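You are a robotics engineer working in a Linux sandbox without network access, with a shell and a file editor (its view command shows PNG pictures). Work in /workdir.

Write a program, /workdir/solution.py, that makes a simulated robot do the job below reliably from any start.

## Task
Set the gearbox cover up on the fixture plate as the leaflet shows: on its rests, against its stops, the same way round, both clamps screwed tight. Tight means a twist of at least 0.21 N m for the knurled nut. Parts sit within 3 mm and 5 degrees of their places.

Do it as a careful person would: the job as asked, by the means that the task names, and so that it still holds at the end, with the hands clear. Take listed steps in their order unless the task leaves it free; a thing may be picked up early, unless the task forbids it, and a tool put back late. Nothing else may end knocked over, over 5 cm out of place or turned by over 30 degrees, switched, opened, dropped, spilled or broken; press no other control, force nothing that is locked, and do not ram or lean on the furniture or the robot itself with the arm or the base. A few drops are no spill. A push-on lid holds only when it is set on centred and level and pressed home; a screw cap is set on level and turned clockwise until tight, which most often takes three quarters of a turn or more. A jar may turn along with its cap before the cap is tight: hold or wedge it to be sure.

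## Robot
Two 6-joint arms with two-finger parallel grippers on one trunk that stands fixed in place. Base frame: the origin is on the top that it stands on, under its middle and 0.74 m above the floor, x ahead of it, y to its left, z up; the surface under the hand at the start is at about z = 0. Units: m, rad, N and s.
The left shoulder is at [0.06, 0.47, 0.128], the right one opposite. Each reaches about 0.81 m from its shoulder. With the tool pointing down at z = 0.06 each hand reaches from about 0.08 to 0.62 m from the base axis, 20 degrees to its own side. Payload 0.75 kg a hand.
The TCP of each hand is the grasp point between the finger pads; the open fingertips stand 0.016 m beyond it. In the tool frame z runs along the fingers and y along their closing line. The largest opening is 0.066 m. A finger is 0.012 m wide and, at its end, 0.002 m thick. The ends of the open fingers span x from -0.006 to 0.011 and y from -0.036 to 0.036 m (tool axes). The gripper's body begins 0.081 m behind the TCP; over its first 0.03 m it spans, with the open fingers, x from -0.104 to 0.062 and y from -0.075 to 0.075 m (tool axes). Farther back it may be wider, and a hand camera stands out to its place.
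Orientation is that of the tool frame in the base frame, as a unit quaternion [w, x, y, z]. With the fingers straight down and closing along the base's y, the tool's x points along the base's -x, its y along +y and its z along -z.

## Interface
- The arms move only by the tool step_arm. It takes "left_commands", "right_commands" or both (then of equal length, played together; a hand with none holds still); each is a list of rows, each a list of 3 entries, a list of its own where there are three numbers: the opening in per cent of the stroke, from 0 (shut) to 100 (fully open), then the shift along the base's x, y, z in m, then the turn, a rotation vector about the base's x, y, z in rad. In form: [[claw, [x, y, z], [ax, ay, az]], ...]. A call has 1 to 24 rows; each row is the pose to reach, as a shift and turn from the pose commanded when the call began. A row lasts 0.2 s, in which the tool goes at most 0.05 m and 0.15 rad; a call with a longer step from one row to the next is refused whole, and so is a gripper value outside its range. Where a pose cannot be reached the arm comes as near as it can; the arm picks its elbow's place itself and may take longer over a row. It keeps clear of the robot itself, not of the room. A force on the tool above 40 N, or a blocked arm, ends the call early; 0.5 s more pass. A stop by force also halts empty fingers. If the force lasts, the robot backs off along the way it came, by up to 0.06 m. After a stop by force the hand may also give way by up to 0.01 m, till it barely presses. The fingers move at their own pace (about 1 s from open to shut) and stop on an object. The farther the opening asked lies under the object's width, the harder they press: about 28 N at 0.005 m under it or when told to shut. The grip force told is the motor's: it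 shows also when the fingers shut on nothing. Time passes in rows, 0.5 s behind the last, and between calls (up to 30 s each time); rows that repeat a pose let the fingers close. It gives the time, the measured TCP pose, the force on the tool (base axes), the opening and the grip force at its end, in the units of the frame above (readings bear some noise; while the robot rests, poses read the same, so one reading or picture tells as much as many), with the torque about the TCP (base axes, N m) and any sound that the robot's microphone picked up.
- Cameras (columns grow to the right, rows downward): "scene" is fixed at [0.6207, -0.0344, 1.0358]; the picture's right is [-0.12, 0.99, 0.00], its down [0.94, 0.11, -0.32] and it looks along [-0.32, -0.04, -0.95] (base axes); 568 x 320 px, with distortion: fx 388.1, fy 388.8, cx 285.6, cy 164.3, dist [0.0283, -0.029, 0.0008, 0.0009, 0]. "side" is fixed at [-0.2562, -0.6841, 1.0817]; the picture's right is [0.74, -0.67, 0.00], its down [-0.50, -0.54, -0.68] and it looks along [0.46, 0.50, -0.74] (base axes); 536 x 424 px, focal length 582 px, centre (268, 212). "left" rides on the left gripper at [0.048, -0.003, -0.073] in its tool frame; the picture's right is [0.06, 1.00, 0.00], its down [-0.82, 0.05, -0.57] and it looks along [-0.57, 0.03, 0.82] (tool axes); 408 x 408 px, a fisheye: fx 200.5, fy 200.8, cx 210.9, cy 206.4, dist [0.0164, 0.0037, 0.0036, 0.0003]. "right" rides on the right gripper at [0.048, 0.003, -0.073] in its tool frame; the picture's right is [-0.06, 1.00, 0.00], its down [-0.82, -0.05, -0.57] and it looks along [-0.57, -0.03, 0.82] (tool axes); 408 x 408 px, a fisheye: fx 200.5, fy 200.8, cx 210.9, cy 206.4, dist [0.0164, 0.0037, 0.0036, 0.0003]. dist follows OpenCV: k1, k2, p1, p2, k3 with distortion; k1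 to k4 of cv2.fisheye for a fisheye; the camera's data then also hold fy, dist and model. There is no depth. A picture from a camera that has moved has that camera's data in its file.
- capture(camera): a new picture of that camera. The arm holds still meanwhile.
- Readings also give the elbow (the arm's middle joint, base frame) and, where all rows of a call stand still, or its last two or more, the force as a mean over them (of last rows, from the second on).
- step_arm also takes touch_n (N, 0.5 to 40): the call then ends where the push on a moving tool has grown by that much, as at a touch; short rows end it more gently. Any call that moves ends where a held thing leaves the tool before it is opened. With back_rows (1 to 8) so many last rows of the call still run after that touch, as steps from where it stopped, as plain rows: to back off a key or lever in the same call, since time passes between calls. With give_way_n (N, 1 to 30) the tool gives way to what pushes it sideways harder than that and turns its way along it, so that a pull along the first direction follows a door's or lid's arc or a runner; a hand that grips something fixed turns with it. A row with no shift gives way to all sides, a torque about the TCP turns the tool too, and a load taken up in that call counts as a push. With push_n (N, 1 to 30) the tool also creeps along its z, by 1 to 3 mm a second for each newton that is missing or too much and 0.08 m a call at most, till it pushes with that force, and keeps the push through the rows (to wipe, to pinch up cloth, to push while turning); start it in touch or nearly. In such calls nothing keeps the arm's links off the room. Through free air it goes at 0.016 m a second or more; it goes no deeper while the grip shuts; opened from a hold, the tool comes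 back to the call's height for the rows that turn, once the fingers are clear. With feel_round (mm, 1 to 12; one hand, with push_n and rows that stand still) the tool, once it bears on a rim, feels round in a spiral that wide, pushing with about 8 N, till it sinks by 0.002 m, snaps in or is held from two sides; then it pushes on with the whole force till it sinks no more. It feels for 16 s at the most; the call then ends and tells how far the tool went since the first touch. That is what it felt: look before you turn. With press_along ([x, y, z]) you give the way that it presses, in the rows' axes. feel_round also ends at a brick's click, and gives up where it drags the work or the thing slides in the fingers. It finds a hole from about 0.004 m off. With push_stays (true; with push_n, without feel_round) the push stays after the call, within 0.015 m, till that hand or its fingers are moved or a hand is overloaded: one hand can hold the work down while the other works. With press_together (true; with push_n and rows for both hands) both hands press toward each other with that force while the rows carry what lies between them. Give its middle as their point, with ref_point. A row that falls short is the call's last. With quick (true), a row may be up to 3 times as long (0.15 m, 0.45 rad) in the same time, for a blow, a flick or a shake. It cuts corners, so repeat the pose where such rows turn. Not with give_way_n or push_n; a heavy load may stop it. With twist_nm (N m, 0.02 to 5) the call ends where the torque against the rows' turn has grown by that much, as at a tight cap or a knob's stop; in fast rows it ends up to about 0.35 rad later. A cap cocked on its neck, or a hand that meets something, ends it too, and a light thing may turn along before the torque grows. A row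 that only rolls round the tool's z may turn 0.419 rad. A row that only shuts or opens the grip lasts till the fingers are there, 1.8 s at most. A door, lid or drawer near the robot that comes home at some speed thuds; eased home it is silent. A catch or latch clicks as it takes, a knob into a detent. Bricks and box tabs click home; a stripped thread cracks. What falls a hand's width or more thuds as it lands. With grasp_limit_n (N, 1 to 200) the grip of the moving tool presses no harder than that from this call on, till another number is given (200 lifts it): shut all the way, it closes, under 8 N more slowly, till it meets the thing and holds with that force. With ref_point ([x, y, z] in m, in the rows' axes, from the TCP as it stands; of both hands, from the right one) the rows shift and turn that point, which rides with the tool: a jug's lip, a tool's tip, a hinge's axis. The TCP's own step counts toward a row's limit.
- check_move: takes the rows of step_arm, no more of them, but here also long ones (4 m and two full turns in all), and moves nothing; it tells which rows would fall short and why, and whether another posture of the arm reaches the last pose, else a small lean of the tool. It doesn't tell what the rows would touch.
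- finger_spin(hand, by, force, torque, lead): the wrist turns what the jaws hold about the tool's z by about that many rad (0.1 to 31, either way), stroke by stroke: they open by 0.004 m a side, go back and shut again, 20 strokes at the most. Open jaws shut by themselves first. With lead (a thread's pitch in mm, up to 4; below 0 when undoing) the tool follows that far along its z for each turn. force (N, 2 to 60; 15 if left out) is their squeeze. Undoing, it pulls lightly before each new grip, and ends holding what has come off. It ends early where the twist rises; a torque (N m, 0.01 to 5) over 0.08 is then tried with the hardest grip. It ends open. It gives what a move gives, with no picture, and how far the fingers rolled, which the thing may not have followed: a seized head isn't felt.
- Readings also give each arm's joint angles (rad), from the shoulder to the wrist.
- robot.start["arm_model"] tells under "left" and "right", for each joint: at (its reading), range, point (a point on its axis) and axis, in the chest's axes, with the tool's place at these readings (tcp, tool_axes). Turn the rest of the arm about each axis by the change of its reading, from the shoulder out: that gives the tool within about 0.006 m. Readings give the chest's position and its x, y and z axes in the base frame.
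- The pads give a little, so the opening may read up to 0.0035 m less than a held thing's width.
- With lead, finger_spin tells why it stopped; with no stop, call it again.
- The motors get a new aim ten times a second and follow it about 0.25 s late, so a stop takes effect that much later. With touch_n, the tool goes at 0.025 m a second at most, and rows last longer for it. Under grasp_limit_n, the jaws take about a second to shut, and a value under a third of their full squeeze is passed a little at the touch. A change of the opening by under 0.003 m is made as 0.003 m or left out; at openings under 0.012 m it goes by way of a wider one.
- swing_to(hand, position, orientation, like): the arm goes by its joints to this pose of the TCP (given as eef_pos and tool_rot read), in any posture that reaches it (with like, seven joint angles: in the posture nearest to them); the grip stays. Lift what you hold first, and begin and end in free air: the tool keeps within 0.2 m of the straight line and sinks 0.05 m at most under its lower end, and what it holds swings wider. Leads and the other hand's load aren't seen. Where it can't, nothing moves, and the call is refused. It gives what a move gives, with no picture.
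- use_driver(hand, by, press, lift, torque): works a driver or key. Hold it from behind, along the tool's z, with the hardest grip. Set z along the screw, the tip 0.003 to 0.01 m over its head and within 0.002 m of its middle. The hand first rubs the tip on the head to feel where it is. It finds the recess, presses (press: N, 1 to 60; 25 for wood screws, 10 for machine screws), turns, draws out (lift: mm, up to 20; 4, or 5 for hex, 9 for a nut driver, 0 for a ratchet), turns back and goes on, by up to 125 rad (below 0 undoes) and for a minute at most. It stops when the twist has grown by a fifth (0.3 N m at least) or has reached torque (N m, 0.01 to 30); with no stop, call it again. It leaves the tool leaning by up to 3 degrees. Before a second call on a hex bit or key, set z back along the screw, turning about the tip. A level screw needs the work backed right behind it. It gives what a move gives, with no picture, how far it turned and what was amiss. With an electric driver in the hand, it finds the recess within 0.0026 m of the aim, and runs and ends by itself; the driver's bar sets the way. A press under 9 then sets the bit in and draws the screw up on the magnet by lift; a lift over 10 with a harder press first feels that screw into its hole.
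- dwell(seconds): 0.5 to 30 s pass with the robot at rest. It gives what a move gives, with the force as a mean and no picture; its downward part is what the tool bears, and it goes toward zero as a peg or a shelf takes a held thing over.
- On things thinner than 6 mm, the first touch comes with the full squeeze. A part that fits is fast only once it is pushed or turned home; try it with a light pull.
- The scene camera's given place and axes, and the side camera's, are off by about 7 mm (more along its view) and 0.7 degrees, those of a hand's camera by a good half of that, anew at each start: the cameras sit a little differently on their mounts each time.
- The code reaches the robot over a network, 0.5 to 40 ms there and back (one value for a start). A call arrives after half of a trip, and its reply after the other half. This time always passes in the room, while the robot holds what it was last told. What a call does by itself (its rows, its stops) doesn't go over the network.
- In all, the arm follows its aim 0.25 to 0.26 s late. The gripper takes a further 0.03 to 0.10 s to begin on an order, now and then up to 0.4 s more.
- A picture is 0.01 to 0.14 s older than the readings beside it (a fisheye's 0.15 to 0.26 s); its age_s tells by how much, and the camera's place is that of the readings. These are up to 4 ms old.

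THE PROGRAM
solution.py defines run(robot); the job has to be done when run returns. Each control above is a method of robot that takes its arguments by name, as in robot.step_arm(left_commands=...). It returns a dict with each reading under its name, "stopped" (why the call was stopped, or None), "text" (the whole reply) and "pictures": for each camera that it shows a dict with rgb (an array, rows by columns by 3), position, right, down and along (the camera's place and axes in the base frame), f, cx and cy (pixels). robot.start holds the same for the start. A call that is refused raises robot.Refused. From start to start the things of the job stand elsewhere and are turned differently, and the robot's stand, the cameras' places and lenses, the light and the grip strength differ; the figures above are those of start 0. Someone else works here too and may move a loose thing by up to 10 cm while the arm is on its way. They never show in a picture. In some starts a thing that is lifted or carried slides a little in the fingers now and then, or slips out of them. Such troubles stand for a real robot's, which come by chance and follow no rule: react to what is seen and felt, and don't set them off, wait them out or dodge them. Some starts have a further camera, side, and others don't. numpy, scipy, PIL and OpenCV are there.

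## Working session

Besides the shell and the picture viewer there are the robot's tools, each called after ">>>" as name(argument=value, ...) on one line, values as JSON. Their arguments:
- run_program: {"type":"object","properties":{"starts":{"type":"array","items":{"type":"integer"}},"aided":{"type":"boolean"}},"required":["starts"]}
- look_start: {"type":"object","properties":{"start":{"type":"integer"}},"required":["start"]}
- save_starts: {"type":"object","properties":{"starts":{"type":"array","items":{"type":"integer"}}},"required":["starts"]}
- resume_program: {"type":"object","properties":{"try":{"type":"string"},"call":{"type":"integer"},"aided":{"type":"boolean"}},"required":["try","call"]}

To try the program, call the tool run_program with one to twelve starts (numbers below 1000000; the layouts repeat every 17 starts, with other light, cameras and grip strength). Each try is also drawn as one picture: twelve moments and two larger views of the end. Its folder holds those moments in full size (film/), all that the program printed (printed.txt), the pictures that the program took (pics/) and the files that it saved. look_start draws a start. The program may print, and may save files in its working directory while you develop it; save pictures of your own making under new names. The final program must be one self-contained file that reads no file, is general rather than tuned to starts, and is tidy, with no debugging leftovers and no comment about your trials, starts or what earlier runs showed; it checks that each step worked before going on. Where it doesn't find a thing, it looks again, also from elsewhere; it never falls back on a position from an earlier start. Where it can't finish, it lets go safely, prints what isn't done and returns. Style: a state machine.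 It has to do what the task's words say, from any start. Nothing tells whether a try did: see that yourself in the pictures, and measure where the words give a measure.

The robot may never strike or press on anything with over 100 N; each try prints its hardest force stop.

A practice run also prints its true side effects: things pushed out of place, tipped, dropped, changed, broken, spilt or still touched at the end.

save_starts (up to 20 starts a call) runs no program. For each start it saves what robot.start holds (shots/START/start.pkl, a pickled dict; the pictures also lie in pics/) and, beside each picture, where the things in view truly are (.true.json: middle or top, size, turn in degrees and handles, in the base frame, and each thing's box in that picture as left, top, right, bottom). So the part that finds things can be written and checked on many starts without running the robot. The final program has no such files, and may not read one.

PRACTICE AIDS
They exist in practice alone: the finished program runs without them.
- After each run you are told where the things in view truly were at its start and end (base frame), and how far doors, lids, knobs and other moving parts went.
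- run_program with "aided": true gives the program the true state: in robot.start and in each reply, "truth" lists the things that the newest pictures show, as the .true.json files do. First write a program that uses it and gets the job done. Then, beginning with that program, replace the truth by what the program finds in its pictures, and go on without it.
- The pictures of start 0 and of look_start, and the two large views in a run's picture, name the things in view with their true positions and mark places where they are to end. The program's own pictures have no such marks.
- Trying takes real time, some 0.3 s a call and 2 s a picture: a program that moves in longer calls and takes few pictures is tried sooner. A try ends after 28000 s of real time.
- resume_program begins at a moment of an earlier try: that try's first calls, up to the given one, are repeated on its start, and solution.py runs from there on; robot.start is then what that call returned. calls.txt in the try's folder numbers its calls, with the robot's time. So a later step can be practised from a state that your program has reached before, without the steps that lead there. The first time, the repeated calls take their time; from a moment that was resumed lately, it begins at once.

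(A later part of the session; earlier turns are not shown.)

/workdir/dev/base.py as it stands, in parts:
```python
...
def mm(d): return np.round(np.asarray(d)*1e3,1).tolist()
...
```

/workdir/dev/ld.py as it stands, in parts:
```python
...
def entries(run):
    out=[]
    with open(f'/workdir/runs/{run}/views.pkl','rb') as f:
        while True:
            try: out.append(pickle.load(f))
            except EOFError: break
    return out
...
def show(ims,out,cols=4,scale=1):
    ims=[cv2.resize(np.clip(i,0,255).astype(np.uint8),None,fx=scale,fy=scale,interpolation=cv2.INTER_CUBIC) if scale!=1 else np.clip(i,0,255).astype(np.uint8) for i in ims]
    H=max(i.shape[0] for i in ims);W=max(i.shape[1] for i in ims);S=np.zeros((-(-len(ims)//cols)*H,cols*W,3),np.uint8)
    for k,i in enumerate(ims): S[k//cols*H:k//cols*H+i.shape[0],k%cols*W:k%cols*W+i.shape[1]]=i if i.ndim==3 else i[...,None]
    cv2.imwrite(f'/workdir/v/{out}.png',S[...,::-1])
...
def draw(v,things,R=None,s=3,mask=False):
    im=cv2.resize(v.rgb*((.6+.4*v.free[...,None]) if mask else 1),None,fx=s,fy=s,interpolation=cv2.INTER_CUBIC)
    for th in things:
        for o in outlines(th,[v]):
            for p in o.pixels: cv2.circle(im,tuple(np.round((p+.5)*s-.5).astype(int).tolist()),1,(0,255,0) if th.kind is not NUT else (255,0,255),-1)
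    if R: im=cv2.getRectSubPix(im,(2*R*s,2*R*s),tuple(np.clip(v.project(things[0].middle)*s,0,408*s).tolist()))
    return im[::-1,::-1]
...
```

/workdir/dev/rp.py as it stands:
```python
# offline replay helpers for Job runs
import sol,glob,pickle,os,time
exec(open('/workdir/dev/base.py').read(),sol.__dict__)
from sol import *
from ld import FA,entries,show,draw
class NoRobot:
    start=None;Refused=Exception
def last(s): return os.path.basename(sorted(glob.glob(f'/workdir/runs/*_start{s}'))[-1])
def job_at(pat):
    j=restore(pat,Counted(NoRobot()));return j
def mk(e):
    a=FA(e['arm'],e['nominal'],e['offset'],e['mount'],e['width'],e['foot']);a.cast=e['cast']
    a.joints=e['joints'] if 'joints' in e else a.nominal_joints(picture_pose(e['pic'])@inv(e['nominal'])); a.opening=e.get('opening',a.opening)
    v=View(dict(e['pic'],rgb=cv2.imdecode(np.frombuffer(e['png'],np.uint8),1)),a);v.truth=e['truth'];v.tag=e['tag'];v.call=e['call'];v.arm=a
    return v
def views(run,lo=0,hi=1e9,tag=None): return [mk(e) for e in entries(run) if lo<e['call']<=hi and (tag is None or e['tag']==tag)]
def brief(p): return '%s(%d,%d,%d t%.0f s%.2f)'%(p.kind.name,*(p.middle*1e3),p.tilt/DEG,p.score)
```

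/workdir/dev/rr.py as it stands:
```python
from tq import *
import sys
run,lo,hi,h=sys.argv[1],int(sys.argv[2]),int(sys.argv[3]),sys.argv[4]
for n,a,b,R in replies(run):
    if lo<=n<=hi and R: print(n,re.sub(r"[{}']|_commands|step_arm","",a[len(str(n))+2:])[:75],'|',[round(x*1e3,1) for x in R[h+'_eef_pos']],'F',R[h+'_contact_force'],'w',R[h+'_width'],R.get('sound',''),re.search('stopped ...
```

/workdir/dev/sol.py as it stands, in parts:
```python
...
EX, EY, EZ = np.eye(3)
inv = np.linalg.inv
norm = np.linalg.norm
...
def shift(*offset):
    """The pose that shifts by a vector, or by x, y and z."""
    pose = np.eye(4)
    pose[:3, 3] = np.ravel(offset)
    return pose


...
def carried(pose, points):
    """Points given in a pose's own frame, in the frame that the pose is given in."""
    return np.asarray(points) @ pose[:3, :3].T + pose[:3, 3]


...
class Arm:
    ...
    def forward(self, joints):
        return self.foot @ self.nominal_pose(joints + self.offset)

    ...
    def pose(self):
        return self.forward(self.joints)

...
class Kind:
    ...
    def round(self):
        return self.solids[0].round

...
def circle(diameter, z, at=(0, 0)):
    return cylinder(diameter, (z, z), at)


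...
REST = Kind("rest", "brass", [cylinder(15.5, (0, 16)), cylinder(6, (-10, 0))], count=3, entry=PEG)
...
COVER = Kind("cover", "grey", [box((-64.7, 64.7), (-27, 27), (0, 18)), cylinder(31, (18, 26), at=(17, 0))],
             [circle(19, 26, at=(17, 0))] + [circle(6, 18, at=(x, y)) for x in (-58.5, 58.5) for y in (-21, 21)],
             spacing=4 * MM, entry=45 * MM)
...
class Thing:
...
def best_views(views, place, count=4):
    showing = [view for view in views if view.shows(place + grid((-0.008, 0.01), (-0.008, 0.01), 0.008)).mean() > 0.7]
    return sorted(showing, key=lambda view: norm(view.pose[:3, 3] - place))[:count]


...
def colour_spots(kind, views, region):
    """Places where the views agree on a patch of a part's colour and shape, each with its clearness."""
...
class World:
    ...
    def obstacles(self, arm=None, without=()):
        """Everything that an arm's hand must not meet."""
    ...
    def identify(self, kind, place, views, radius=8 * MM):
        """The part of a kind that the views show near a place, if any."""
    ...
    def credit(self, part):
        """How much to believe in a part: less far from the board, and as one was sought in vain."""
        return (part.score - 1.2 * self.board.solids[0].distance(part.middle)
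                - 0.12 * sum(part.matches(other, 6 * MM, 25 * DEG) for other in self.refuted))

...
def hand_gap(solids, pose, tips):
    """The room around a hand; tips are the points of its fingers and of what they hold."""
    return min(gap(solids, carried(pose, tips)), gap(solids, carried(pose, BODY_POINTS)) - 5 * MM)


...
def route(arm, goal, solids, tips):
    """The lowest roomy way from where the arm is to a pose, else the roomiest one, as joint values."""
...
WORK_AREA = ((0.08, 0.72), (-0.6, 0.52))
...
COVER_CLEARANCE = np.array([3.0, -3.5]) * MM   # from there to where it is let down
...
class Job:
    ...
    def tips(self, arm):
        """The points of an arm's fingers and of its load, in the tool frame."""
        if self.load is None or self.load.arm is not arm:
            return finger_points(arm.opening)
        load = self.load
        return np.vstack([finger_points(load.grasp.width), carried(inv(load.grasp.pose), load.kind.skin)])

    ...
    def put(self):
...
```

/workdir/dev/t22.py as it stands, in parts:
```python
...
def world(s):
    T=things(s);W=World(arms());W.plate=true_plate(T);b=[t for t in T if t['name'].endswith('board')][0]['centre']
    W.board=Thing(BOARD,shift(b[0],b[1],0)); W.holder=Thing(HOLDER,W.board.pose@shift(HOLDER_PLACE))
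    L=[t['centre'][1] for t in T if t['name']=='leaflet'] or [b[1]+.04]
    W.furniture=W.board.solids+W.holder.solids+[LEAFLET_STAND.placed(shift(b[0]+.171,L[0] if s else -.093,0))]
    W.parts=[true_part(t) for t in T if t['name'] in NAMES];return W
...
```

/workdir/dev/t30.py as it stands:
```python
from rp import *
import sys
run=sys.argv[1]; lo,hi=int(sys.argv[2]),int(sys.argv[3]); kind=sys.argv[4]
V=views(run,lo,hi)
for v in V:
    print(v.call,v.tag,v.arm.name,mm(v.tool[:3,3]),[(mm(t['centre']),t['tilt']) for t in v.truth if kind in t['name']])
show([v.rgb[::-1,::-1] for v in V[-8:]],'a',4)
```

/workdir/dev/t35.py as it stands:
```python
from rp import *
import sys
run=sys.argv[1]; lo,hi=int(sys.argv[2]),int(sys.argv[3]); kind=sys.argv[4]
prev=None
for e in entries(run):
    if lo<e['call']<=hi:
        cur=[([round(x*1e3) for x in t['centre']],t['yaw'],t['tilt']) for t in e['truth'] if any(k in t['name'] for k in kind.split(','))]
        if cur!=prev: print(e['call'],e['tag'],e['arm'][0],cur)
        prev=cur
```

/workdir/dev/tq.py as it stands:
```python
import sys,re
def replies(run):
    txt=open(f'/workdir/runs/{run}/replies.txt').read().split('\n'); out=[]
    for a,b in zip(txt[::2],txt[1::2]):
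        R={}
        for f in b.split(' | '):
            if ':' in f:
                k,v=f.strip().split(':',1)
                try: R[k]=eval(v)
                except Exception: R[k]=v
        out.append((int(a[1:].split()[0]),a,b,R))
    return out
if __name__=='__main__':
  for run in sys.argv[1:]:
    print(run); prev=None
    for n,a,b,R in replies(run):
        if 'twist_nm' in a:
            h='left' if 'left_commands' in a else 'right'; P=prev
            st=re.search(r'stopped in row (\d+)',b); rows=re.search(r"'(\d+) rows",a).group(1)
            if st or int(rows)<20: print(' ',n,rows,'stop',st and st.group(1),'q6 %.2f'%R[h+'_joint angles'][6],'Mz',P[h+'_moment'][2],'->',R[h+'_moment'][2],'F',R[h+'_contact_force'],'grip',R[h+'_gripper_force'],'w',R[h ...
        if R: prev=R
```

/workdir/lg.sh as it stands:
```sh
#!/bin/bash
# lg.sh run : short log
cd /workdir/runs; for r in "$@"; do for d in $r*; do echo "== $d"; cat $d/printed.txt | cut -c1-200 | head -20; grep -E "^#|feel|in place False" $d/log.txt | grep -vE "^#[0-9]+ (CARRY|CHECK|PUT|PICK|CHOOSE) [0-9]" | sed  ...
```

>>> run_program(starts=[6], aided=true)

```text
start 6: the program ran to its end; ended at 105 s after 119 calls; force stops 0; side effects: none; picture: runs/025_start6/film.png
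truly, at the start (base frame, m): fixture plate middle [0.375, -0.067, 0.054], turned -23.0 degrees; rest button middle [0.375, 0.164, 0.02], turned 157.0 degrees; rest button middle [0.385, 0.248, 0.025], turned 117.0 degrees; rest button middle [0.47, 0.252, 0.025], turned -160.0 degrees; stop post middle [0.363, 0.076, 0.021], turned -41.0 degrees; stop post middle [0.427, 0.241, 0.033], turned -100.0 degrees; stop post middle [0.351, 0.227, 0.021], turned 145.0 degrees; cast gearbox cover middle [0.472, 0.14, 0.025], turned 93.0 degrees; heel clamp middle [0.43, -0.28, 0.041], turned -90.0 degrees; heel clamp middle [0.43, -0.36, 0.041], turned -90.0 degrees; knurled nut middle [0.322, -0.28, 0.02], turned -90.0 degrees; knurled nut middle [0.353, -0.344, 0.02], turned 156.0 degrees; measuring fixture kit board middle [0.372, -0.09, 0.012], turned -90.0 degrees; red banana plug middle [0.252, 0.295, 0.006], turned -90.0 degrees; red test lead middle [0.406, 0.315, 0.003]; red banana plug middle [0.252, 0.335, 0.006], turned -90.0 degrees
truly, at the end (base frame, m): fixture plate middle [0.375, -0.067, 0.054], turned -23.0 degrees; rest button middle [0.375, 0.164, 0.02], turned 157.0 degrees; rest button middle [0.385, 0.248, 0.025], turned 117.0 degrees; rest button middle [0.47, 0.252, 0.025], turned -160.0 degrees; stop post middle [0.363, 0.076, 0.021], turned -41.0 degrees; stop post middle [0.427, 0.241, 0.033], turned -100.0 degrees; stop post middle [0.351, 0.227, 0.021], turned 145.0 degrees; cast gearbox cover middle [0.472, 0.14, 0.025], turned 93.0 degrees; heel clamp middle [0.43, -0.28, 0.041], turned -90.0 degrees; heel clamp middle [0.43, -0.36, 0.041], turned -90.0 degrees; knurled nut middle [0.322, -0.28, 0.02], turned -90.0 degrees; knurled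 nut middle [0.353, -0.344, 0.02], turned 156.0 degrees; measuring fixture kit board middle [0.372, -0.09, 0.012], turned -90.0 degrees; red banana plug middle [0.252, 0.295, 0.006], turned -90.0 degrees; red test lead middle [0.406, 0.315, 0.003]; red banana plug middle [0.252, 0.335, 0.006], turned -90.0 degrees
```

```bash
cd /workdir/dev && python - <<'E'
import pickle,numpy as np,cv2
D=pickle.load(open('../runs/025_start6/servo.pkl','rb'))
A=np.array([d[1] for d in D]);Q=np.array([d[2] for d in D])
im=np.full((6*170,1300,3),255,np.uint8)
for j in range(6):
    a=(A[:,j]-A[0,j])*1e3;q=(Q[:,j]-Q[0,j])*1e3; s=80/np.abs(a).max()
    for arr,c in((a,(255,0,0)),(q,(0,0,255))):
        P=np.c_[20+np.arange(len(a))*11,j*170+85-arr*s].astype(np.int32); cv2.polylines(im,[P],False,c,1)
        for p in P: cv2.circle(im,tuple(p.tolist()),2,c,-1)
    cv2.putText(im,'j%d +-%.0f mrad off %.1f'%(j,80/s,(A[0,j]-Q[0,j])*1e3),(5,j*170+15),0,.5,(0,0,0),1)
cv2.imwrite('../v/a.png',im)
E
```

```text
(no output)
```

View /workdir/v/a.png

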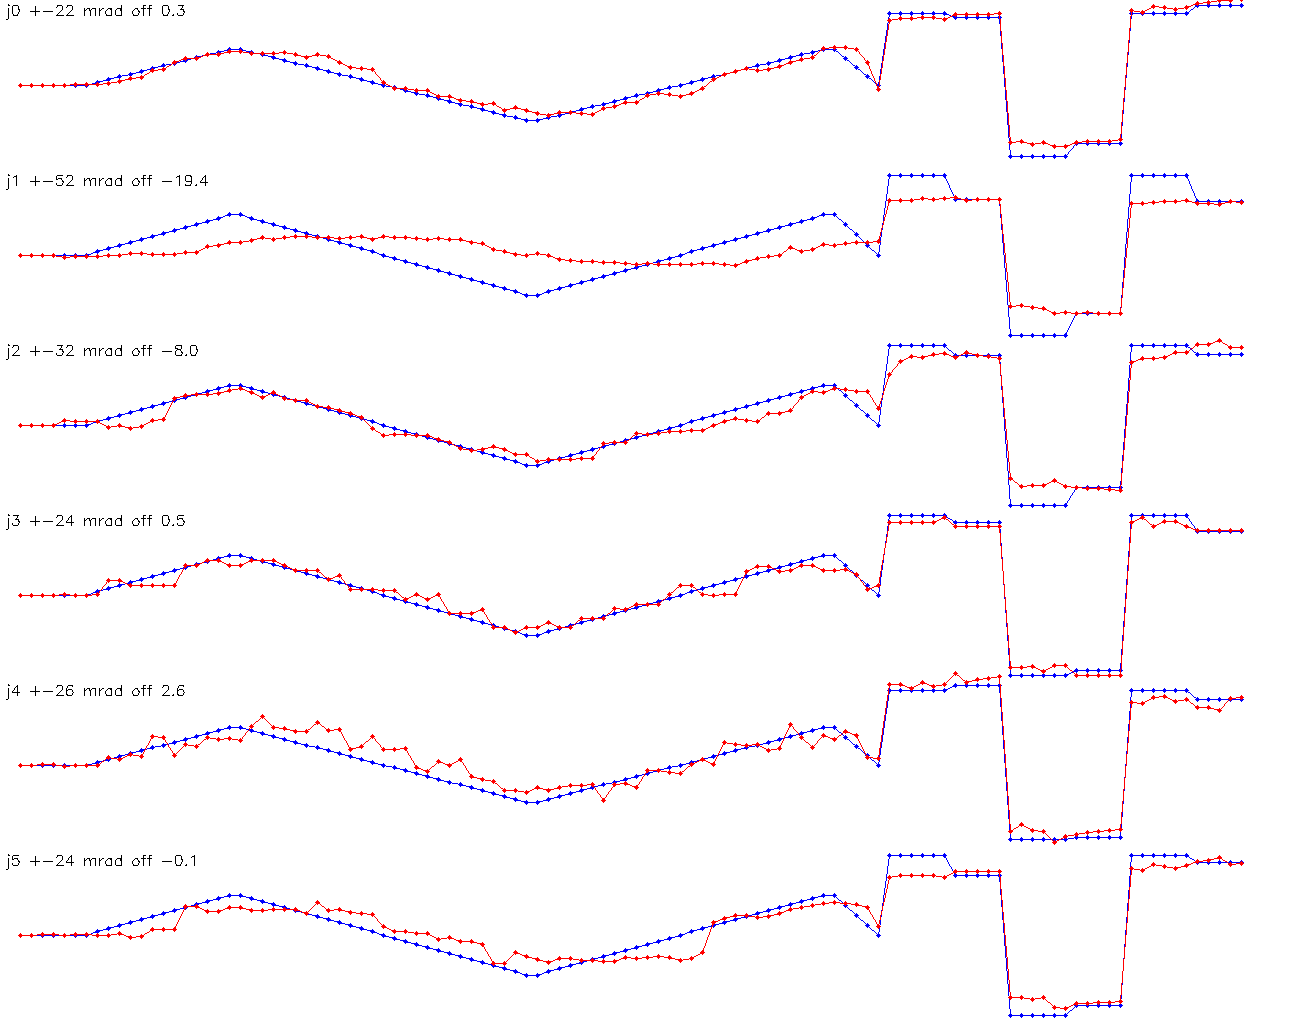

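```bash
cd /workdir/dev && sed -n '/^#361 /,/^#41[0-9] /p' ../runs/024_start10/log.txt | cut -c1-150 | head -30; sed -n '/cover <-/,/#361 /p' ../runs/024_start10/log.txt | tail -12| cut -c1-150; python rr.py 024_start10 368 384 right | cut -c1-190; python t30.py 024_start10 364 390 cover | cut -c1-200
```

```text
#361 CHOOSE 0s cpu t=803 cover <- cover(227,110,20 t0 s0.84) R16>R16 site 1.4
    #365+1 grip right 66 -> 65.5 
    #366+2 settle [-1.0, -0.7, 0.0, -0.3, 0.1, 0.4]
    #368+4 settle [-0.2, 0.1, -0.3, 0.1, -0.0, -0.0]
    #372+1 grip right 0 -> 54.5 
    #374 in hand [0.3, 0.2, 13.8] change [0.3, 0.2, -0.1, 0.0, 0.0, 0.0] err[0.5, 1.6, -2.2] t0/0
#361 PICK 0s cpu t=825 
#375 CARRY 0s cpu t=825 cover <- cover(227,110,20 t0 s0.84) R16>R16 site 1.0
    #376+5 settle [2.5, -3.4, -18.6, -2.6, 0.5, 0.6]
    #382 in hand [0.3, 0.2, 13.8] change [0.0, 0.0, 0.0, 0.0, 0.0, 0.0] err[-1.9, 1.7, -14.3] t3/74
    #382+5 settle [-1.7, -1.4, -6.7, -0.5, 0.6, 0.0]
    #387+1 lower aim 32 at [-2.8, 2.0, 18.7, -0.2, 1.3, 0.1] F [1.8, 15.2, 14.9]
    #388+1 lower aim -5 at [-2.8, -3.4, -20.1, -1.9, 1.0, 0.7] F [-1.5, 10.7, 19.3]
    #389+1 lower aim -1 at [-5.4, -3.3, -12.7, -1.1, 1.5, 0.3] F [-3.3, 9.9, -10.9]
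#375 PUT SETBACK 0s cpu t=852 
    #392+1 grip right 47 -> 47.1 
    #398 plate [15.9, -61.2, 0.9]
#391 RECOVER 0s cpu t=864 
#398 SURVEY 20s cpu t=947 cover(324,10,21 t0 s0.34) clamp(442,-414,50 t0 s0.78) clamp(445,-336,58 t0 s0.73) nut(367,-507,13 t86 s0.70) nut(386,-41,48 
#431 CHOOSE 1s cpu t=947 cover <- cover(324,10,21 t0 s0.34) R0>R0 site 0.3
#431 INSPECT 5s cpu t=990 cover <- cover(324,10,21 t0 s0.34) R0>R0 site 0.3 err[38.3, -12.4, -11.9] t0/13
#440 CHOOSE SETBACK 0s cpu t=990 cover <- cover(324,10,21 t0 s0.34) R0>R0 site 0.3
    #443 plate [0.1, -0.1, 0.1]
#440 RECOVER 0s cpu t=1004 
#443 SURVEY 24s cpu t=1070 cover(287,21,21 t0 s0.31) clamp(446,-337,58 t0 s0.62) clamp(447,-420,49 t0 s0.35) nut(367,-507,13 t86 s0.70) nut(245,-96,24
#473 CHOOSE 1s cpu t=1070 cover <- cover(287,21,21 t0 s0.31) R0>R0 site 0.1
#473 INSPECT 7s cpu t=1117 cover <- cover(287,21,21 t0 s0.31) R0>R0 site 0.1 err[7.6, -5.3, 0.0] t0/0
#483 CHOOSE SETBACK 0s cpu t=1117 cover <- cover(287,21,21 t0 s0.31) R0>R0 site 0.1
    #486 plate [0.1, -0.1, 0.1]
#483 RECOVER 0s cpu t=1134 
#579 CHOOSE 0s cpu t=1333 clamp at B7 <- clamp(445,-337,57 t0 s0.78) None
#579 INSPECT SETBACK 5s cpu t=1349 clamp at B7 <- clamp(445,-337,58 t0 s0.78) None err[-1.6, 0.4, 0.1] t0/0
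    #589 plate [0.0, -0.4, 0.0]
#586 RECOVER 0s cpu t=1364 
#589 SURVEY 17s cpu t=1450 clamp(445,-337,58 t0 s0.78) nut(245,-96,24 t41 s0.57) nut(396,29,17 t180 s0.34)
#622 CHOOSE 0s cpu t=1450 clamp at B7 <- clamp(445,-337,58 t0 s0.78) None
#622 INSPECT SETBACK 7s cpu t=1487 clamp at B7 <- clamp(446,-337,58 t0 s0.81) None err[-1.0, 0.5, 0.0] t0/0
    #633 plate [-0.3, 0.4, -0.0]
#630 RECOVER 0s cpu t=1503 
#633 SURVEY 12s cpu t=1561 clamp(446,-337,58 t0 s0.67) nut(245,-96,24 t41 s0.57) nut(399,30,17 t180 s0.46)
#662 CHOOSE 0s cpu t=1561 clamp at B7 <- clamp(446,-337,58 t0 s0.67) None
#662 INSPECT SETBACK 6s cpu t=1594 clamp at B7 <- clamp(446,-337,57 t0 s0.82) None err[-1.0, 0.5, -0.1] t0/0
368  right: 2 rows claw 100 to [-3.9, 1.3, 11.6, 0.9, -0.3, 0.4] | [233.2, 108.5, 53.3] F [4.1, 11.8, 1.6] w 0.0655  
369  right: 5 rows claw 100 to [-0.8, -1.6, -40.1, -1.6, 0.5, 0.2] | [231.6, 108.9, 31.5] F [1.1, 2.1, 3.2] w 0.0655  
370  right: 2 rows claw 100 to [3.1, -1.3, 2.8, -0.4, 0.2, -0.2] | [231.1, 106.4, 29.7] F [-5.9, -14.3, -0.9] w 0.0655  
371  right: 2 rows claw 100 to [1.4, 2.6, 16.4, 2.0, -0.7, -0.1] | [232.3, 107.4, 29.3] F [4.1, 16.3, 0.9] w 0.0653  
372  right: 2 rows claw 100 to [-3.1, 1.4, 3.5, 0.0, 0.0, 0.4] | [232.4, 107.6, 31.7] F [-0.9, -4.9, -4.0] w 0.0655  
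373  right: 3 rows claw 0 to [0.0, 0.0, 0.0, 0.0, 0.0, 0.0] | [232.0, 107.2, 33.2] F [-1.5, -5.7, 0.0] w 0.0545  
375  right: 5 rows claw 0 to [0.5, -1.7, 23.5, -0.4, -0.2, -0.0] | [231.6, 104.4, 42.2] F [0.3, -1.0, -8.5] w 0.0545  
376  right: 15 rows claw 0 to [108.3, -207.2, 74.5, -0.5, -1.2, 0.3] | [328.1, -81.0, 158.9] F [-0.6, 15.3, 12.4] w 0.0547  
377  right: 5 rows claw 0 to [1.1, -3.0, -18.9, -2.1, 1.5, 0.1] | [330.4, -83.9, 158.4] F [-8.2, 5.7, 19.0] w 0.055  
378  right: 4 rows claw 0 to [1.1, -3.3, -4.1, -0.7, 0.2, 0.1] | [331.4, -86.1, 157.8] F [-5.5, 8.8, 22.7] w 0.0552  
379  right: 4 rows claw 0 to [1.4, -3.0, -3.9, -0.6, 0.2, -0.1] | [335.9, -91.2, 155.1] F [-3.6, 5.8, 24.6] w 0.0559  
380  right: 4 rows claw 0 to [0.5, -0.8, -3.5, -0.4, -0.0, 0.0] | [336.3, -91.3, 154.7] F [-3.9, 6.6, 28.1] w 0.0559  
381  right: 4 rows claw 0 to [-0.1, -1.2, -3.6, -0.5, 0.1, 0.1] | [337.3, -92.2, 153.1] F [-6.0, 4.0, 26.1] w 0.0559  
383  right: 5 rows claw 0 to [-0.4, -1.7, -16.0, -0.5, 0.2, 0.1] | [338.4, -95.3, 141.1] F [-8.6, 0.0, 27.6] w 0.0564  
384  right: 3 rows claw 0 to [-0.2, 12.3, 8.3, 1.1, -1.4, 1.4] | [336.5, -87.5, 137.9] F [-8.6, -0.6, 19.6] w 0.0552  
365 PICK right [224.3, 109.3, 60.3] [([232.0, 110.0, 25.0], 0)]
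374 PICK right [227.4, 107.9, 34.2] [([232.0, 109.0, 27.0], 0)]
382 PUT right [333.3, -90.7, 154.0] [([339.0, -90.0, 159.0], 74)]
```

View /workdir/v/a.png

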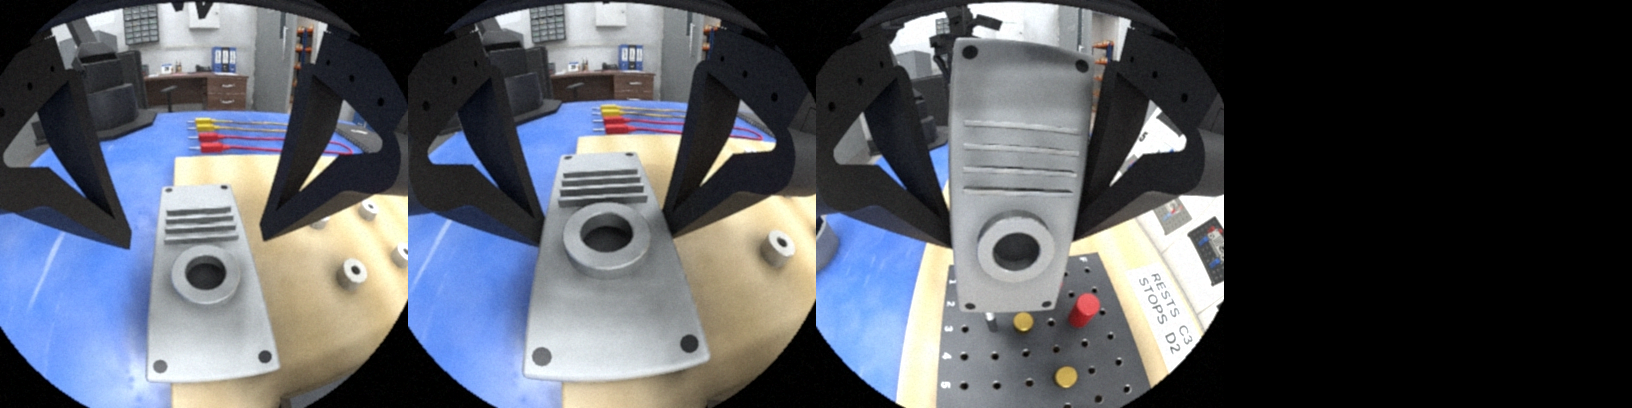

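```bash
cd /workdir/runs && for d in 021_* 024_*; do echo -n "$d: "; awk '/CHOOSE.*cover <-/{f=1} /CHOOSE.*clamp at/{f=0} f&&/in hand/{print $1,$(NF-3),$(NF-2),$(NF-1),$NF}' $d/log.txt | tr '\n' ';'; echo; done
cd ../dev; cat > t36.py <<'E'
from rp import *
import sys,re
out=[]
for run in sys.argv[1:]:
    L=open(f'/workdir/runs/{run}/log.txt').read()
    cps=sorted(glob.glob(f'/workdir/runs/{run}/cp_*'))
    E={e['call']:e for e in entries(run)}
    for m in re.finditer(r'#(\d+) in hand (.*) change (.*) (err.*|\?)',L):
        call=int(m.group(1)); v=mk(E[call])
        if v.tag=='PICK':
            cp=[c for c in cps if int(os.path.basename(c)[3:7])>=call][0]
        else: cp=[c for c in cps if int(os.path.basename(c)[3:7])<call][-1]
        j=job_at(run+'/'+os.path.basename(cp))
        if j.load is None or j.load.arm.name!=v.arm.name: continue
        th=Thing(j.load.kind,v.tool@inv(j.load.grasp.pose))
        out.append(dict(run=run,call=call,tag=v.tag,kind=j.load.kind.name,grasp=j.load.grasp.pose,width=j.load.grasp.width,err=m.group(4),e=E[call],frame=j.frame))
pickle.dump(out,open('inhand.pkl','wb'));print(len(out))
E
python t36.py $(cd ../runs; ls -d 021_* 024_*)
```

```text
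021_start1: #392 err[0.4, 0.5, -0.3] t0/0;#399 err[-0.1, 0.6, 0.4] t0/0;
021_start15: #348 err[1.2, -0.4, 0.3] t0/0;#353 err[0.6, -0.1, -0.3] t1/0;#377 err[-0.2, -0.3, -0.2] t0/0;#381 err[-0.2, 0.6, -0.2] t1/1;
021_start2: #423 err[0.6, 0.1, -0.0] t0/0;#429 err[-0.2, 0.4, 0.7] t0/1;
021_start7: #330 err[1.5, -0.5, 0.1] t0/0;#334 err[0.4, 0.6, -0.9] t0/0;#362 err[0.1, 0.4, -0.4] t0/0;#367 err[-0.2, 0.6, 0.6] t0/0;
024_start0: 
024_start10: #342 err[-0.1, -0.1, -1.0] t0/0;#350 err[0.1, -0.3, -0.1] t0/0;#374 err[0.5, 1.6, -2.2] t0/0;#382 err[-1.9, 1.7, -14.3] t3/74;#532 err[0.8, 0.1, 0.1] t0/0;#537 err[0.4, 1.1, 0.4] t0/0;
024_start11: #335 err[0.4, 0.4, -0.2] t0/0;#343 err[-0.5, 0.9, 0.2] t0/1;
024_start12: 
024_start13: #420 err[1.1, -0.6, 0.2] t0/0;#425 err[-0.3, 2.3, -0.6] t1/1;#449 err[-0.1, -0.1, -1.2] t0/0;#454 err[0.3, 0.3, -1.6] t0/0;
024_start14: #488 err[-0.5, -0.1, -0.3] t0/0;#494 err[-0.5, 0.0, 0.0] t0/1;
024_start3: #358 err[-0.5, 0.3, -0.5] t0/0;#364 err[-0.9, -1.5, -0.6] t1/1;
024_start4: #369 err[0.2, 0.6, -0.3] t0/0;#375 err[0.6, -0.3, 0.2] t0/0;
024_start5: #343 err[3.2, -1.4, -0.1] t0/0;#351 err[-0.4, 0.5, 0.6] t0/0;
024_start6: #398 err[1.7, -0.8, 0.5] t0/0;#402 err[0.9, 1.9, -1.5] t0/0;#422 err[-0.1, 1.1, -0.3] t0/0;#427 err[0.3, 0.3, -0.0] t0/0;
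024_start8: #343 err[-0.1, -0.6, -0.8] t0/0;#350 err[-0.4, -0.3, -0.0] t0/1;
024_start9: #390 err[0.8, -0.4, -0.6] t0/0;#398 err[-0.6, -0.2, -1.0] t0/1;
409
```

```bash
cd /workdir/dev && cat > t37.py <<'E'
from rp import *
from tq import replies
j=job_at('024_start10/cp_0375_PUT.pkl')
R=[r for r in replies('024_start10') if r[0]==375][0][3]; j.link.readings=R
load=j.load; arm=load.arm
print(arm.lead*1e3)
place=j.way.put.tool@inv(j.way.put.grasp.pose)@shift(*COVER_CLEARANCE,0)
hover=shift(EZ*(COVER.entry+.018))@place@load.grasp.pose
S=j.world.obstacles(arm); tips=j.tips(arm)
path=route(arm,hover,S,tips)
for q in path:
    p=arm.forward(q); pts=carried(p,tips); print(mm(p[:3,3]),'low %.0f'%(pts[:,2].min()*1e3),'gap %.0f'%(hand_gap(S,p,tips)*1e3),'sag13 %.0f'%(hand_gap(S,shift(-EZ*.013)@p,tips)*1e3))
E
python t37.py; grep -A1 -E "^#37[56] " ../runs/024_start10/replies.txt | cut -c1-900
```

```text
[[  1.37  -7.23  -0.81   2.13  -0.55   5.28]
 [ -4.11 -43.51  -9.8   -1.96  -5.96  -2.97]]
[225.8, 101.4, 58.9] low 35 gap -3 sag13 -4
[224.7, 97.8, 74.5] low 50 gap -0 sag13 -2
[223.5, 94.2, 90.2] low 66 gap 12 sag13 2
[240.5, 78.5, 96.8] low 73 gap 14 sag13 2
[256.4, 61.9, 102.9] low 79 gap 20 sag13 8
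[271.0, 44.4, 108.6] low 85 gap 19 sag13 13
[284.4, 26.1, 113.9] low 90 gap 2 sag13 2
[296.4, 7.1, 118.7] low 95 gap 2 sag13 -3
[307.1, -12.5, 123.1] low 100 gap 6 sag13 1
[316.4, -32.5, 127.0] low 104 gap 10 sag13 0
[324.3, -52.8, 130.3] low 107 gap 13 sag13 -0
[330.7, -73.4, 133.1] low 110 gap 16 sag13 3
[335.8, -94.2, 135.4] low 113 gap 19 sag13 7
[335.8, -94.2, 135.4] low 113 gap 19 sag13 7
#375 step_arm {'right_commands': '5 rows claw 0 to [0.5, -1.7, 23.5, -0.4, -0.2, -0.0]'}
   clock: 824.8 | left_eef_pos: [0.2413, 0.355, 0.2083] | left_tool_rot: [0.032, 0.217, 0.975, -0.013] | left_contact_force: [2.5, -1.2, -0.9] | left_moment: [-0.04, -0.07, -0.05] | left_width: 0.0655 | left_gripper_force: 0.1 | left_joint angles: [0.562, -0.524, 0.0, 2.129, 0.003, 1.47, 0.122] | left_elbow: [-0.0229, 0.5229, 0.418] | right_eef_pos: [0.2316, 0.1044, 0.0422] | right_tool_rot: [-0.088, 0.702, -0.702, -0.088] | right_contact_force: [0.3, -1.0, -8.5] | right_moment: [0.23, -0.01, 0.0] | right_width: 0.0545 | right_gripper_force: 32.3 | right_joint angles: [1.255, 0.808, 0.0, 0.953, 0.084, 1.145, -0.342] | right_elbow: [0.1398, -0.2252, 0.292] | right joints allow a turn about the tool's z of: [3.316, -2.618] | chest position: [0.0001, -0.0001, 0.128] | chest axes: [[1.0, 0.0, 0.0], [0.0, 1.0, 0.0], [0.0, 0.0, 1.0]]
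#376 step_arm {'right_commands': '15 rows claw 0 to [108.3, -207.2, 74.5, -0.5, -1.2, 0.3]'}
   clock: 828.4 | left_eef_pos: [0.2412, 0.3551, 0.2084] | left_tool_rot: [0.032, 0.217, 0.975, -0.013] | left_contact_force: [1.9, -2.8, 0.0] | left_mean force: [2.14, -1.8, -0.18] | left_moment: [-0.07, -0.05, -0.03] | left_width: 0.0655 | left_gripper_force: 0.0 | left_joint angles: [0.562, -0.525, 0.0, 2.129, 0.003, 1.47, 0.122] | left_elbow: [-0.0239, 0.5231, 0.4179] | right_eef_pos: [0.3281, -0.081, 0.1589] | right_tool_rot: [-0.125, 0.698, -0.697, -0.111] | right_contact_force: [-0.6, 15.3, 12.4] | right_mean force: [-0.06, 15.91, 12.33] | right_moment: [0.29, 0.31, -0.18] | right_width: 0.0547 | right_gripper_force: 32.8 | right_joint angles: [0.887, 0.222, 0.0, 1.55, 0.218, 1.105, -0.759] | right_elbow: [0.1378, -0.3741, 0.408] | right joints allow a turn about the tool's z of: [3.84, -2.269] | chest position: [0.0001, -0.0001, 0.128] | chest axes: [[1.0, 0.0, 0.0001], [0.0, 1.0
```

```bash
cd /workdir && W=200 ./lg.sh 024_start12 | head -60
```

```text
== 024_start12
PUT: the right arm was stopped: stopped in row 3 (right hand): the force on the tool passed its limit at 40 N (the readings are from after the stop); the commanded pose is now the measured one
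PUT: the left arm was stopped: stopped in row 9 (left hand): the held thing left the tool; the commanded pose is now the measured one
CHOOSE: no rest is in sight
CHOOSE: no rest is in sight
INSPECT: no hand can take the rest as it lies
INSPECT: no hand can take the rest as it lies
#0 CALIBRATE t=109 [-4.5, -3.1, 0.0, 0.0, 0.0, -0.3]
#49 SURVEY t=170 cover(469,134,21 t0 s0.69) clamp(422,-284,58 t0 s0.75) clamp(422,-364,58 t0 s0.69) stop(387,210,37 t0 s0.80) stop(332,236,37 t0 s0.77) stop(346,126,21 t88 s0.63) rest(371,250,29 t0 s0
#75 INSPECT t=219 rest at C3 <- rest(371,248,30 t0 s0.79) L0>L0 stage[275.1, 5.4, 42.0] 2.1 err[1.2, -0.4, 0.0] t0/0
#121 PUT SETBACK t=311 
#126 RECOVER t=324 
#150 INSPECT t=386 rest at C7 <- rest(437,266,18 t0 s0.88) L0>L0 stage[274.4, 1.6, 42.0] 2.0 err[1.1, -0.3, 0.9] t0/0
#170 PUT SETBACK t=420 
#171 RECOVER t=433 
#176 SURVEY t=515 cover(469,131,21 t0 s0.69) clamp(423,-367,58 t0 s0.67) clamp(423,-286,58 t0 s0.67) stop(332,233,38 t0 s0.81) stop(387,208,39 t0 s0.78) stop(350,116,22 t88 s0.59) rest(403,162,21 t100
#208 INSPECT t=557 rest at C7 <- rest(402,162,19 t92 s0.49) L120>R0 site 6.3 err[0.2, 1.3, 0.0] t92/90
#225 HAND_OVER t=624 
#259 INSPECT t=671 rest at D5 <- rest(254,373,9 t65 s0.42) L30>L30 site 4.7 err[-340.0, 176.7, -5.8] t65/180
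#267 CHOOSE SETBACK t=671 rest at D5 <- rest(254,373,9 t65 s0.42) L30>L30 site 4.7
#267 RECOVER t=688 
#270 SURVEY t=749 cover(468,131,21 t0 s0.70) clamp(424,-366,58 t0 s0.60) clamp(424,-288,58 t0 s0.57) stop(333,233,38 t0 s0.72) stop(351,116,23 t88 s0.70) stop(357,205,23 t90 s0.59) rest(254,412,9 t72 
#299 INSPECT t=802 rest at D5 <- rest(254,412,9 t72 s0.33) L30>L30 site 8.1 err[-332.2, 215.9, -5.3] t72/180
#308 CHOOSE SETBACK t=802 rest at D5 <- rest(254,412,9 t72 s0.33) L30>L30 site 8.1
#308 RECOVER t=819 
#311 SURVEY t=882 cover(469,132,21 t0 s0.72) clamp(423,-287,58 t0 s0.71) clamp(424,-366,58 t0 s0.69) stop(331,234,38 t0 s0.82) stop(357,205,22 t91 s0.68) stop(350,117,22 t90 s0.60) rest(590,196,8 t180
#341 INSPECT SETBACK t=918 rest at D5 <- rest(591,195,8 t178 s0.74) None err[1.3, -1.0, 0.7] t178/180
#347 RECOVER t=938 
#353 SURVEY t=1020 cover(468,131,21 t0 s0.62) clamp(424,-366,58 t0 s0.69) clamp(424,-286,58 t0 s0.62) stop(333,234,38 t0 s0.82) stop(350,116,23 t89 s0.70) stop(357,205,22 t89 s0.60) rest(589,197,8 t18
#385 INSPECT SETBACK t=1061 rest at D5 <- rest(590,195,8 t178 s0.76) None err[1.1, -1.0, 0.8] t178/180
```

View /workdir/runs/024_start12/film.png

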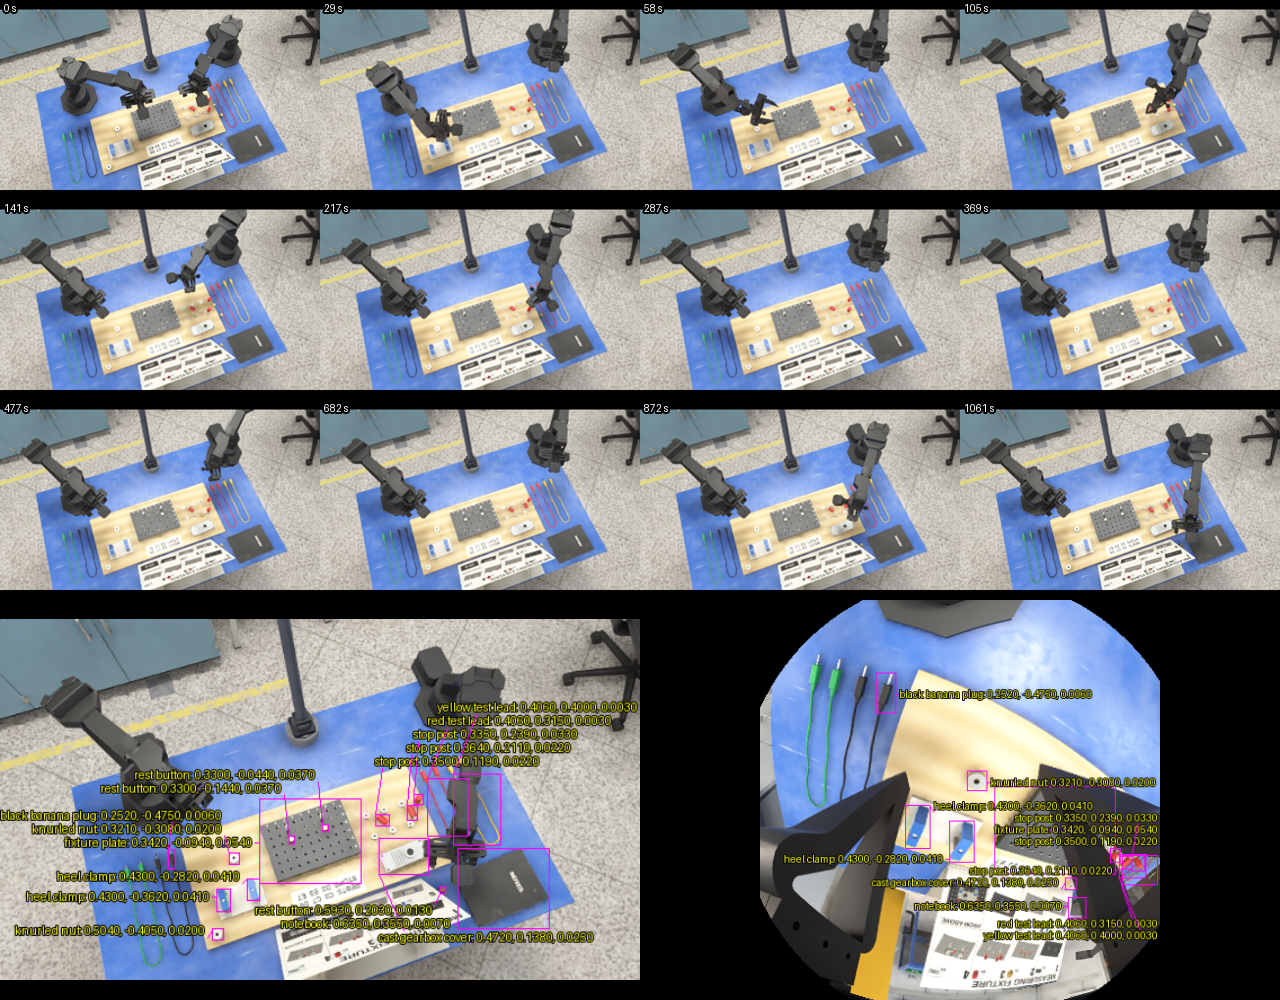

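```bash
cd /workdir/dev && sed -n '/^#75 INSPECT/,/^#176 SURVEY/p' ../runs/024_start12/log.txt | cut -c1-150; python rr.py 024_start12 113 127 right | cut -c1-200; python t35.py 024_start12 0 400 stop | cut -c1-160 | awk '{k=$4$5$6$7$8$9$10$11$12$13$14$15$16$17$18; if(NF>17&&k!=p)print; if(NF>17)p=k}'
```

```text
#75 INSPECT 12s cpu t=219 rest at C3 <- rest(371,248,30 t0 s0.79) L0>L0 stage[275.1, 5.4, 42.0] 2.1 err[1.2, -0.4, 0.0] t0/0
    #85+1 grip left 30 -> 30.1 
    #86+1 settle [-0.1, 0.3, -1.3, 0.3, 0.3, -0.0]
    #87+2 settle [0.2, -0.2, -0.4, 0.0, 0.1, -0.0]
    #89+1 grip left 0 -> 14.7 
    #91 in hand [0.8, -0.3, 11.5] change [-0.2, -0.3, -0.0, -0.0, 0.0, -0.0] err[1.7, -0.5, 0.0] t0/0
#83 PICK 0s cpu t=244 
#92 CARRY 2s cpu t=244 rest at C3 <- rest(371,248,30 t0 s0.79) L0>L0 stage[275.1, 5.4, 42.0] 2.1
    #93+3 settle [0.8, -1.3, 2.6, -0.5, -0.0, 0.3]
    #97 in hand [0.8, -0.4, 11.4] change [-0.0, -0.0, -0.0, -0.0, 0.0, 0.0] err[-0.3, 0.4, -0.5] t0/0
    #97+5 settle [-0.8, 0.3, -0.3, 0.2, 0.0, 0.0]
    #102+1 lower aim -3 at [0.0, -0.4, -0.4, -0.2, -0.1, -0.1] F [2.2, -2.7, 9.5]
    #103+1 lower aim -5 at [0.0, 0.0, -0.4, -0.2, -0.1, -0.1] F [-1.1, 2.7, 8.1]
    #105+1 grip left 30 -> 29.4 
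#92 PUT 0s cpu t=265 
    #107+1 grip left 66 -> 65.6 
    #109 plate [0.3, 0.6, 0.1]
    #109 in place True 0.90 [-0.1, -0.1, -0.1] tilt 0.1 
#107 CHECK 0s cpu t=266 
#109 CHOOSE 15s cpu t=266 rest at C3 <- rest(275,5,41 t0 s0.90) R0>R0 site 0.1
    #114+1 grip right 30 -> 30.1 
    #115+1 settle [-0.6, -0.3, 0.7, -0.3, -0.1, 0.3]
    #116+2 settle [-0.3, -0.5, 0.7, -0.0, 0.1, 0.1]
    #118+1 grip right 0 -> 14.7 
    #120 in hand [2.1, 0.2, 11.5] change [0.3, 0.2, -0.0, 0.0, 0.0, 0.0] err[0.3, 0.6, -0.2] t0/0
#109 PICK 0s cpu t=303 
#121 CARRY 0s cpu t=303 rest at C3 <- rest(275,5,41 t0 s0.90) R0>R0 site 0.0
#121 PUT SETBACK 0s cpu t=311 
    #131 plate [-0.5, -4.2, 0.3]
#126 RECOVER 0s cpu t=324 
#131 CARRY 0s cpu t=324 rest at C3 <- rest(275,5,41 t0 s0.90) R0>R0 site 0.0
    #133+4 settle [0.4, 0.5, 2.9, 0.6, -0.1, -0.6]
    #138 in hand [2.1, 0.3, 11.6] change [0.0, 0.1, 0.1, -0.0, -0.0, 0.0] err[-0.4, 0.6, 0.0] t1/4
    #138 plate [0.3, 0.3, 0.1]
    #138+5 settle [0.1, 0.5, -0.6, -0.3, -0.2, 0.1]
    #143+1 lower aim -3 at [-1.0, 0.6, 1.3, 0.4, -0.2, 0.0] F [1.3, 1.4, 11.6]
    #144+1 lower aim -5 at [0.0, -0.0, 1.0, 0.4, -0.2, 0.0] F [-3.7, -7.2, 9.0]
    #146+1 grip right 30 -> 29.4 
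#131 PUT 0s cpu t=352 
    #148+1 grip right 66 -> 65.6 
    #150 plate [-0.0, -0.0, -0.0]
    #150 in place True 0.51 [-0.1, -0.3, 0.1] tilt 0.0 
#148 CHECK 0s cpu t=354 
#150 CHOOSE 10s cpu t=354 rest at C7 <- rest(437,266,18 t0 s0.79) L0>L0 stage[274.4, 1.6, 42.0] 2.1
#150 INSPECT 15s cpu t=386 rest at C7 <- rest(437,266,18 t0 s0.88) L0>L0 stage[274.4, 1.6, 42.0] 2.0 err[1.1, -0.3, 0.9] t0/0
    #160+1 grip left 30 -> 29.4 
    #161+3 settle [-0.4, -0.8, 0.1, -0.3, 0.1, 0.3]
    #164+3 settle [0.2, 0.1, 0.2, -0.0, -0.1, 0.3]
    #167+1 grip left 0 -> 14.7 
    #169 in hand [0.8, -0.2, 12.6] change [-0.4, -0.2, -0.0, -0.0, -0.0, -0.0] err[1.2, 0.0, 0.9] t0/0
#158 PICK 0s cpu t=416 
#170 CARRY 1s cpu t=416 rest at C7 <- rest(437,266,18 t0 s0.88) L0>L0 stage[274.4, 1.6, 42.0] 2.0
#170 PUT SETBACK 0s cpu t=420 
    #172+1 grip left 32 -> 32.0 
    #176 plate [0.1, 0.0, -0.1]
#171 RECOVER 0s cpu t=433 
#176 SURVEY 37s cpu t=515 cover(469,131,21 t0 s0.69) clamp(423,-367,58 t0 s0.67) clamp(423,-286,58 t0 s0.67) stop(332,233,38 t0 s0.81) stop(387,208,39
113  right: 4 rows claw 100 to [9.3, 21.5, -46.7, 0.6, -0.3, -0.1] | [274.0, 19.4, 85.8] F [-7.1, -13.4, -2.2] w 0.0659  
115  right: 3 rows claw 45 to [0.0, 0.0, 0.0, 0.0, 0.0, 0.0] | [274.5, 20.2, 86.1] F [-4.5, -9.8, -0.8] w 0.0301  
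116  right: 2 rows claw 45 to [1.6, -3.3, -10.6, -0.4, 0.4, -0.4] | [275.9, 18.1, 77.1] F [-1.8, -2.4, 0.3] w 0.0301  
117  right: 5 rows claw 45 to [-0.5, 0.2, -21.6, -0.3, -0.3, 0.2] | [277.0, 19.1, 59.2] F [1.7, 4.1, 4.1] w 0.0301  
118  right: 2 rows claw 45 to [-1.4, -0.4, -1.9, -0.1, 0.3, -0.0] | [275.5, 18.4, 55.1] F [-1.9, -4.5, 0.9] w 0.0301  
119  right: 3 rows claw 0 to [0.0, 0.0, 0.0, 0.0, 0.0, 0.0] | [275.0, 18.4, 54.8] F [0.1, -0.2, 3.5] w 0.0147  
121  right: 5 rows claw 0 to [0.5, 1.3, 31.9, 0.8, -0.4, 0.1] | [274.0, 15.7, 65.0] F [-1.6, -4.3, -5.7] w 0.0147  
122  right: 12 rows claw 0 to [53.0, -54.3, -5.0, -0.3, 3.9, -60.2] | [307.9, -13.9, 91.6] F [0.3, 28.7, 14.0] w 0.0144  
123  right: 4 rows claw 0 to [0.8, -4.2, -4.0, -1.0, 0.4, -0.2] | [308.0, -13.9, 91.6] F [2.3, 35.1, 17.2] w 0.0144  
124  right: 4 rows claw 0 to [1.6, -3.8, -3.8, -0.8, 0.2, -0.1] | [308.0, -14.1, 91.6] F [0.3, 32.8, 16.1] w 0.0144  
125  right: 4 rows claw 0 to [1.7, -3.5, -3.3, -0.7, 0.2, 0.0] | [307.9, -16.0, 91.2] F [-4.5, 27.5, 14.3] w 0.0144  
126  right: 4 rows claw 0 to [1.9, -3.1, -2.8, -0.7, 0.1, 0.0] | [307.6, -15.5, 91.6] F [1.0, 4.2, 0.2] w 0.0147  stopped in row 3 (right hand): the force on the tool passed its limit 
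127 swing_to hand: right, position: [0.31196277585707527, -0.02056204302035711, | [307.6, -15.7, 91.3] F [2.9, 11.5, 8.0] w 0.0147  
3 CALIBRATE r [([345, 129, 22], -59.0, 90), ([390, 215, 33], -9.0, 0), ([335, 241, 33], -124.0, 0)]
131 RECOVER l [([349, 119, 22], 121.0, 90), ([390, 213, 33], -9.0, 0), ([335, 239, 33], -124.0, 0)]
224 PICK l [([349, 119, 22], 121.0, 90), ([364, 211, 22], -86.0, 90), ([335, 239, 33], -124.0, 0)]
259 CHECK r [([350, 119, 22], 121.0, 90), ([364, 211, 22], -86.0, 90), ([335, 239, 33], -124.0, 0)]
```

```bash
cd /workdir/dev && cat > t38.py <<'E'
from rp import *
run='024_start12'
j=job_at(run+'/cp_0385_INSPECT.pkl'); P=[p for p in j.world.loose if p.kind is REST][0]
ims=[]
for lo,hi in((49,75),(176,208),(270,299),(311,341)):
    V=views(run,lo,hi,'SURVEY'); B=best_views(V,P.middle)
    sp=colour_spots(REST,V,WORK_AREA)
    print([(k,round(float(c),2)) for k,(s,c) in enumerate(sp) if norm((s-P.middle)[:2])<.015],len(sp),[round(float(c),2) for s,c in sp[:14]],[int(norm(v.pose[:3,3]-P.middle)*1e3) for v in B], end=' ')
    r=j.world.identify(REST,P.middle,V); print(r and brief(r), r and j.world.credit(r))
    ims+=[draw(v,[P],40,3,True) for v in B]+[np.zeros((9,9,3))]*(4-len(B))
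show(ims,'a',8)
E
python t38.py
```

```text
[(7, 0.26), (10, 0.23)] 28 [0.73, 0.55, 0.45, 0.45, 0.31, 0.28, 0.27, 0.26, 0.24, 0.23, 0.23, 0.22, 0.22, 0.22] [315, 353, 724] None None
[(6, 0.41)] 29 [0.76, 0.56, 0.51, 0.47, 0.44, 0.44, 0.41, 0.36, 0.33, 0.32, 0.3, 0.28, 0.27, 0.25] [220, 286, 424, 512] rest(591,196,8 t180 s0.31) 0.24027719482194637
[(6, 0.37)] 33 [0.79, 0.68, 0.65, 0.62, 0.53, 0.37, 0.37, 0.29, 0.27, 0.27, 0.26, 0.25, 0.24, 0.24] [226, 349, 387, 412] None None
[(4, 0.48)] 27 [0.8, 0.69, 0.68, 0.66, 0.48, 0.36, 0.26, 0.24, 0.23, 0.23, 0.23, 0.22, 0.21, 0.2] [217, 291, 468, 516] rest(590,196,7 t180 s0.36) 0.28346949382515885
```

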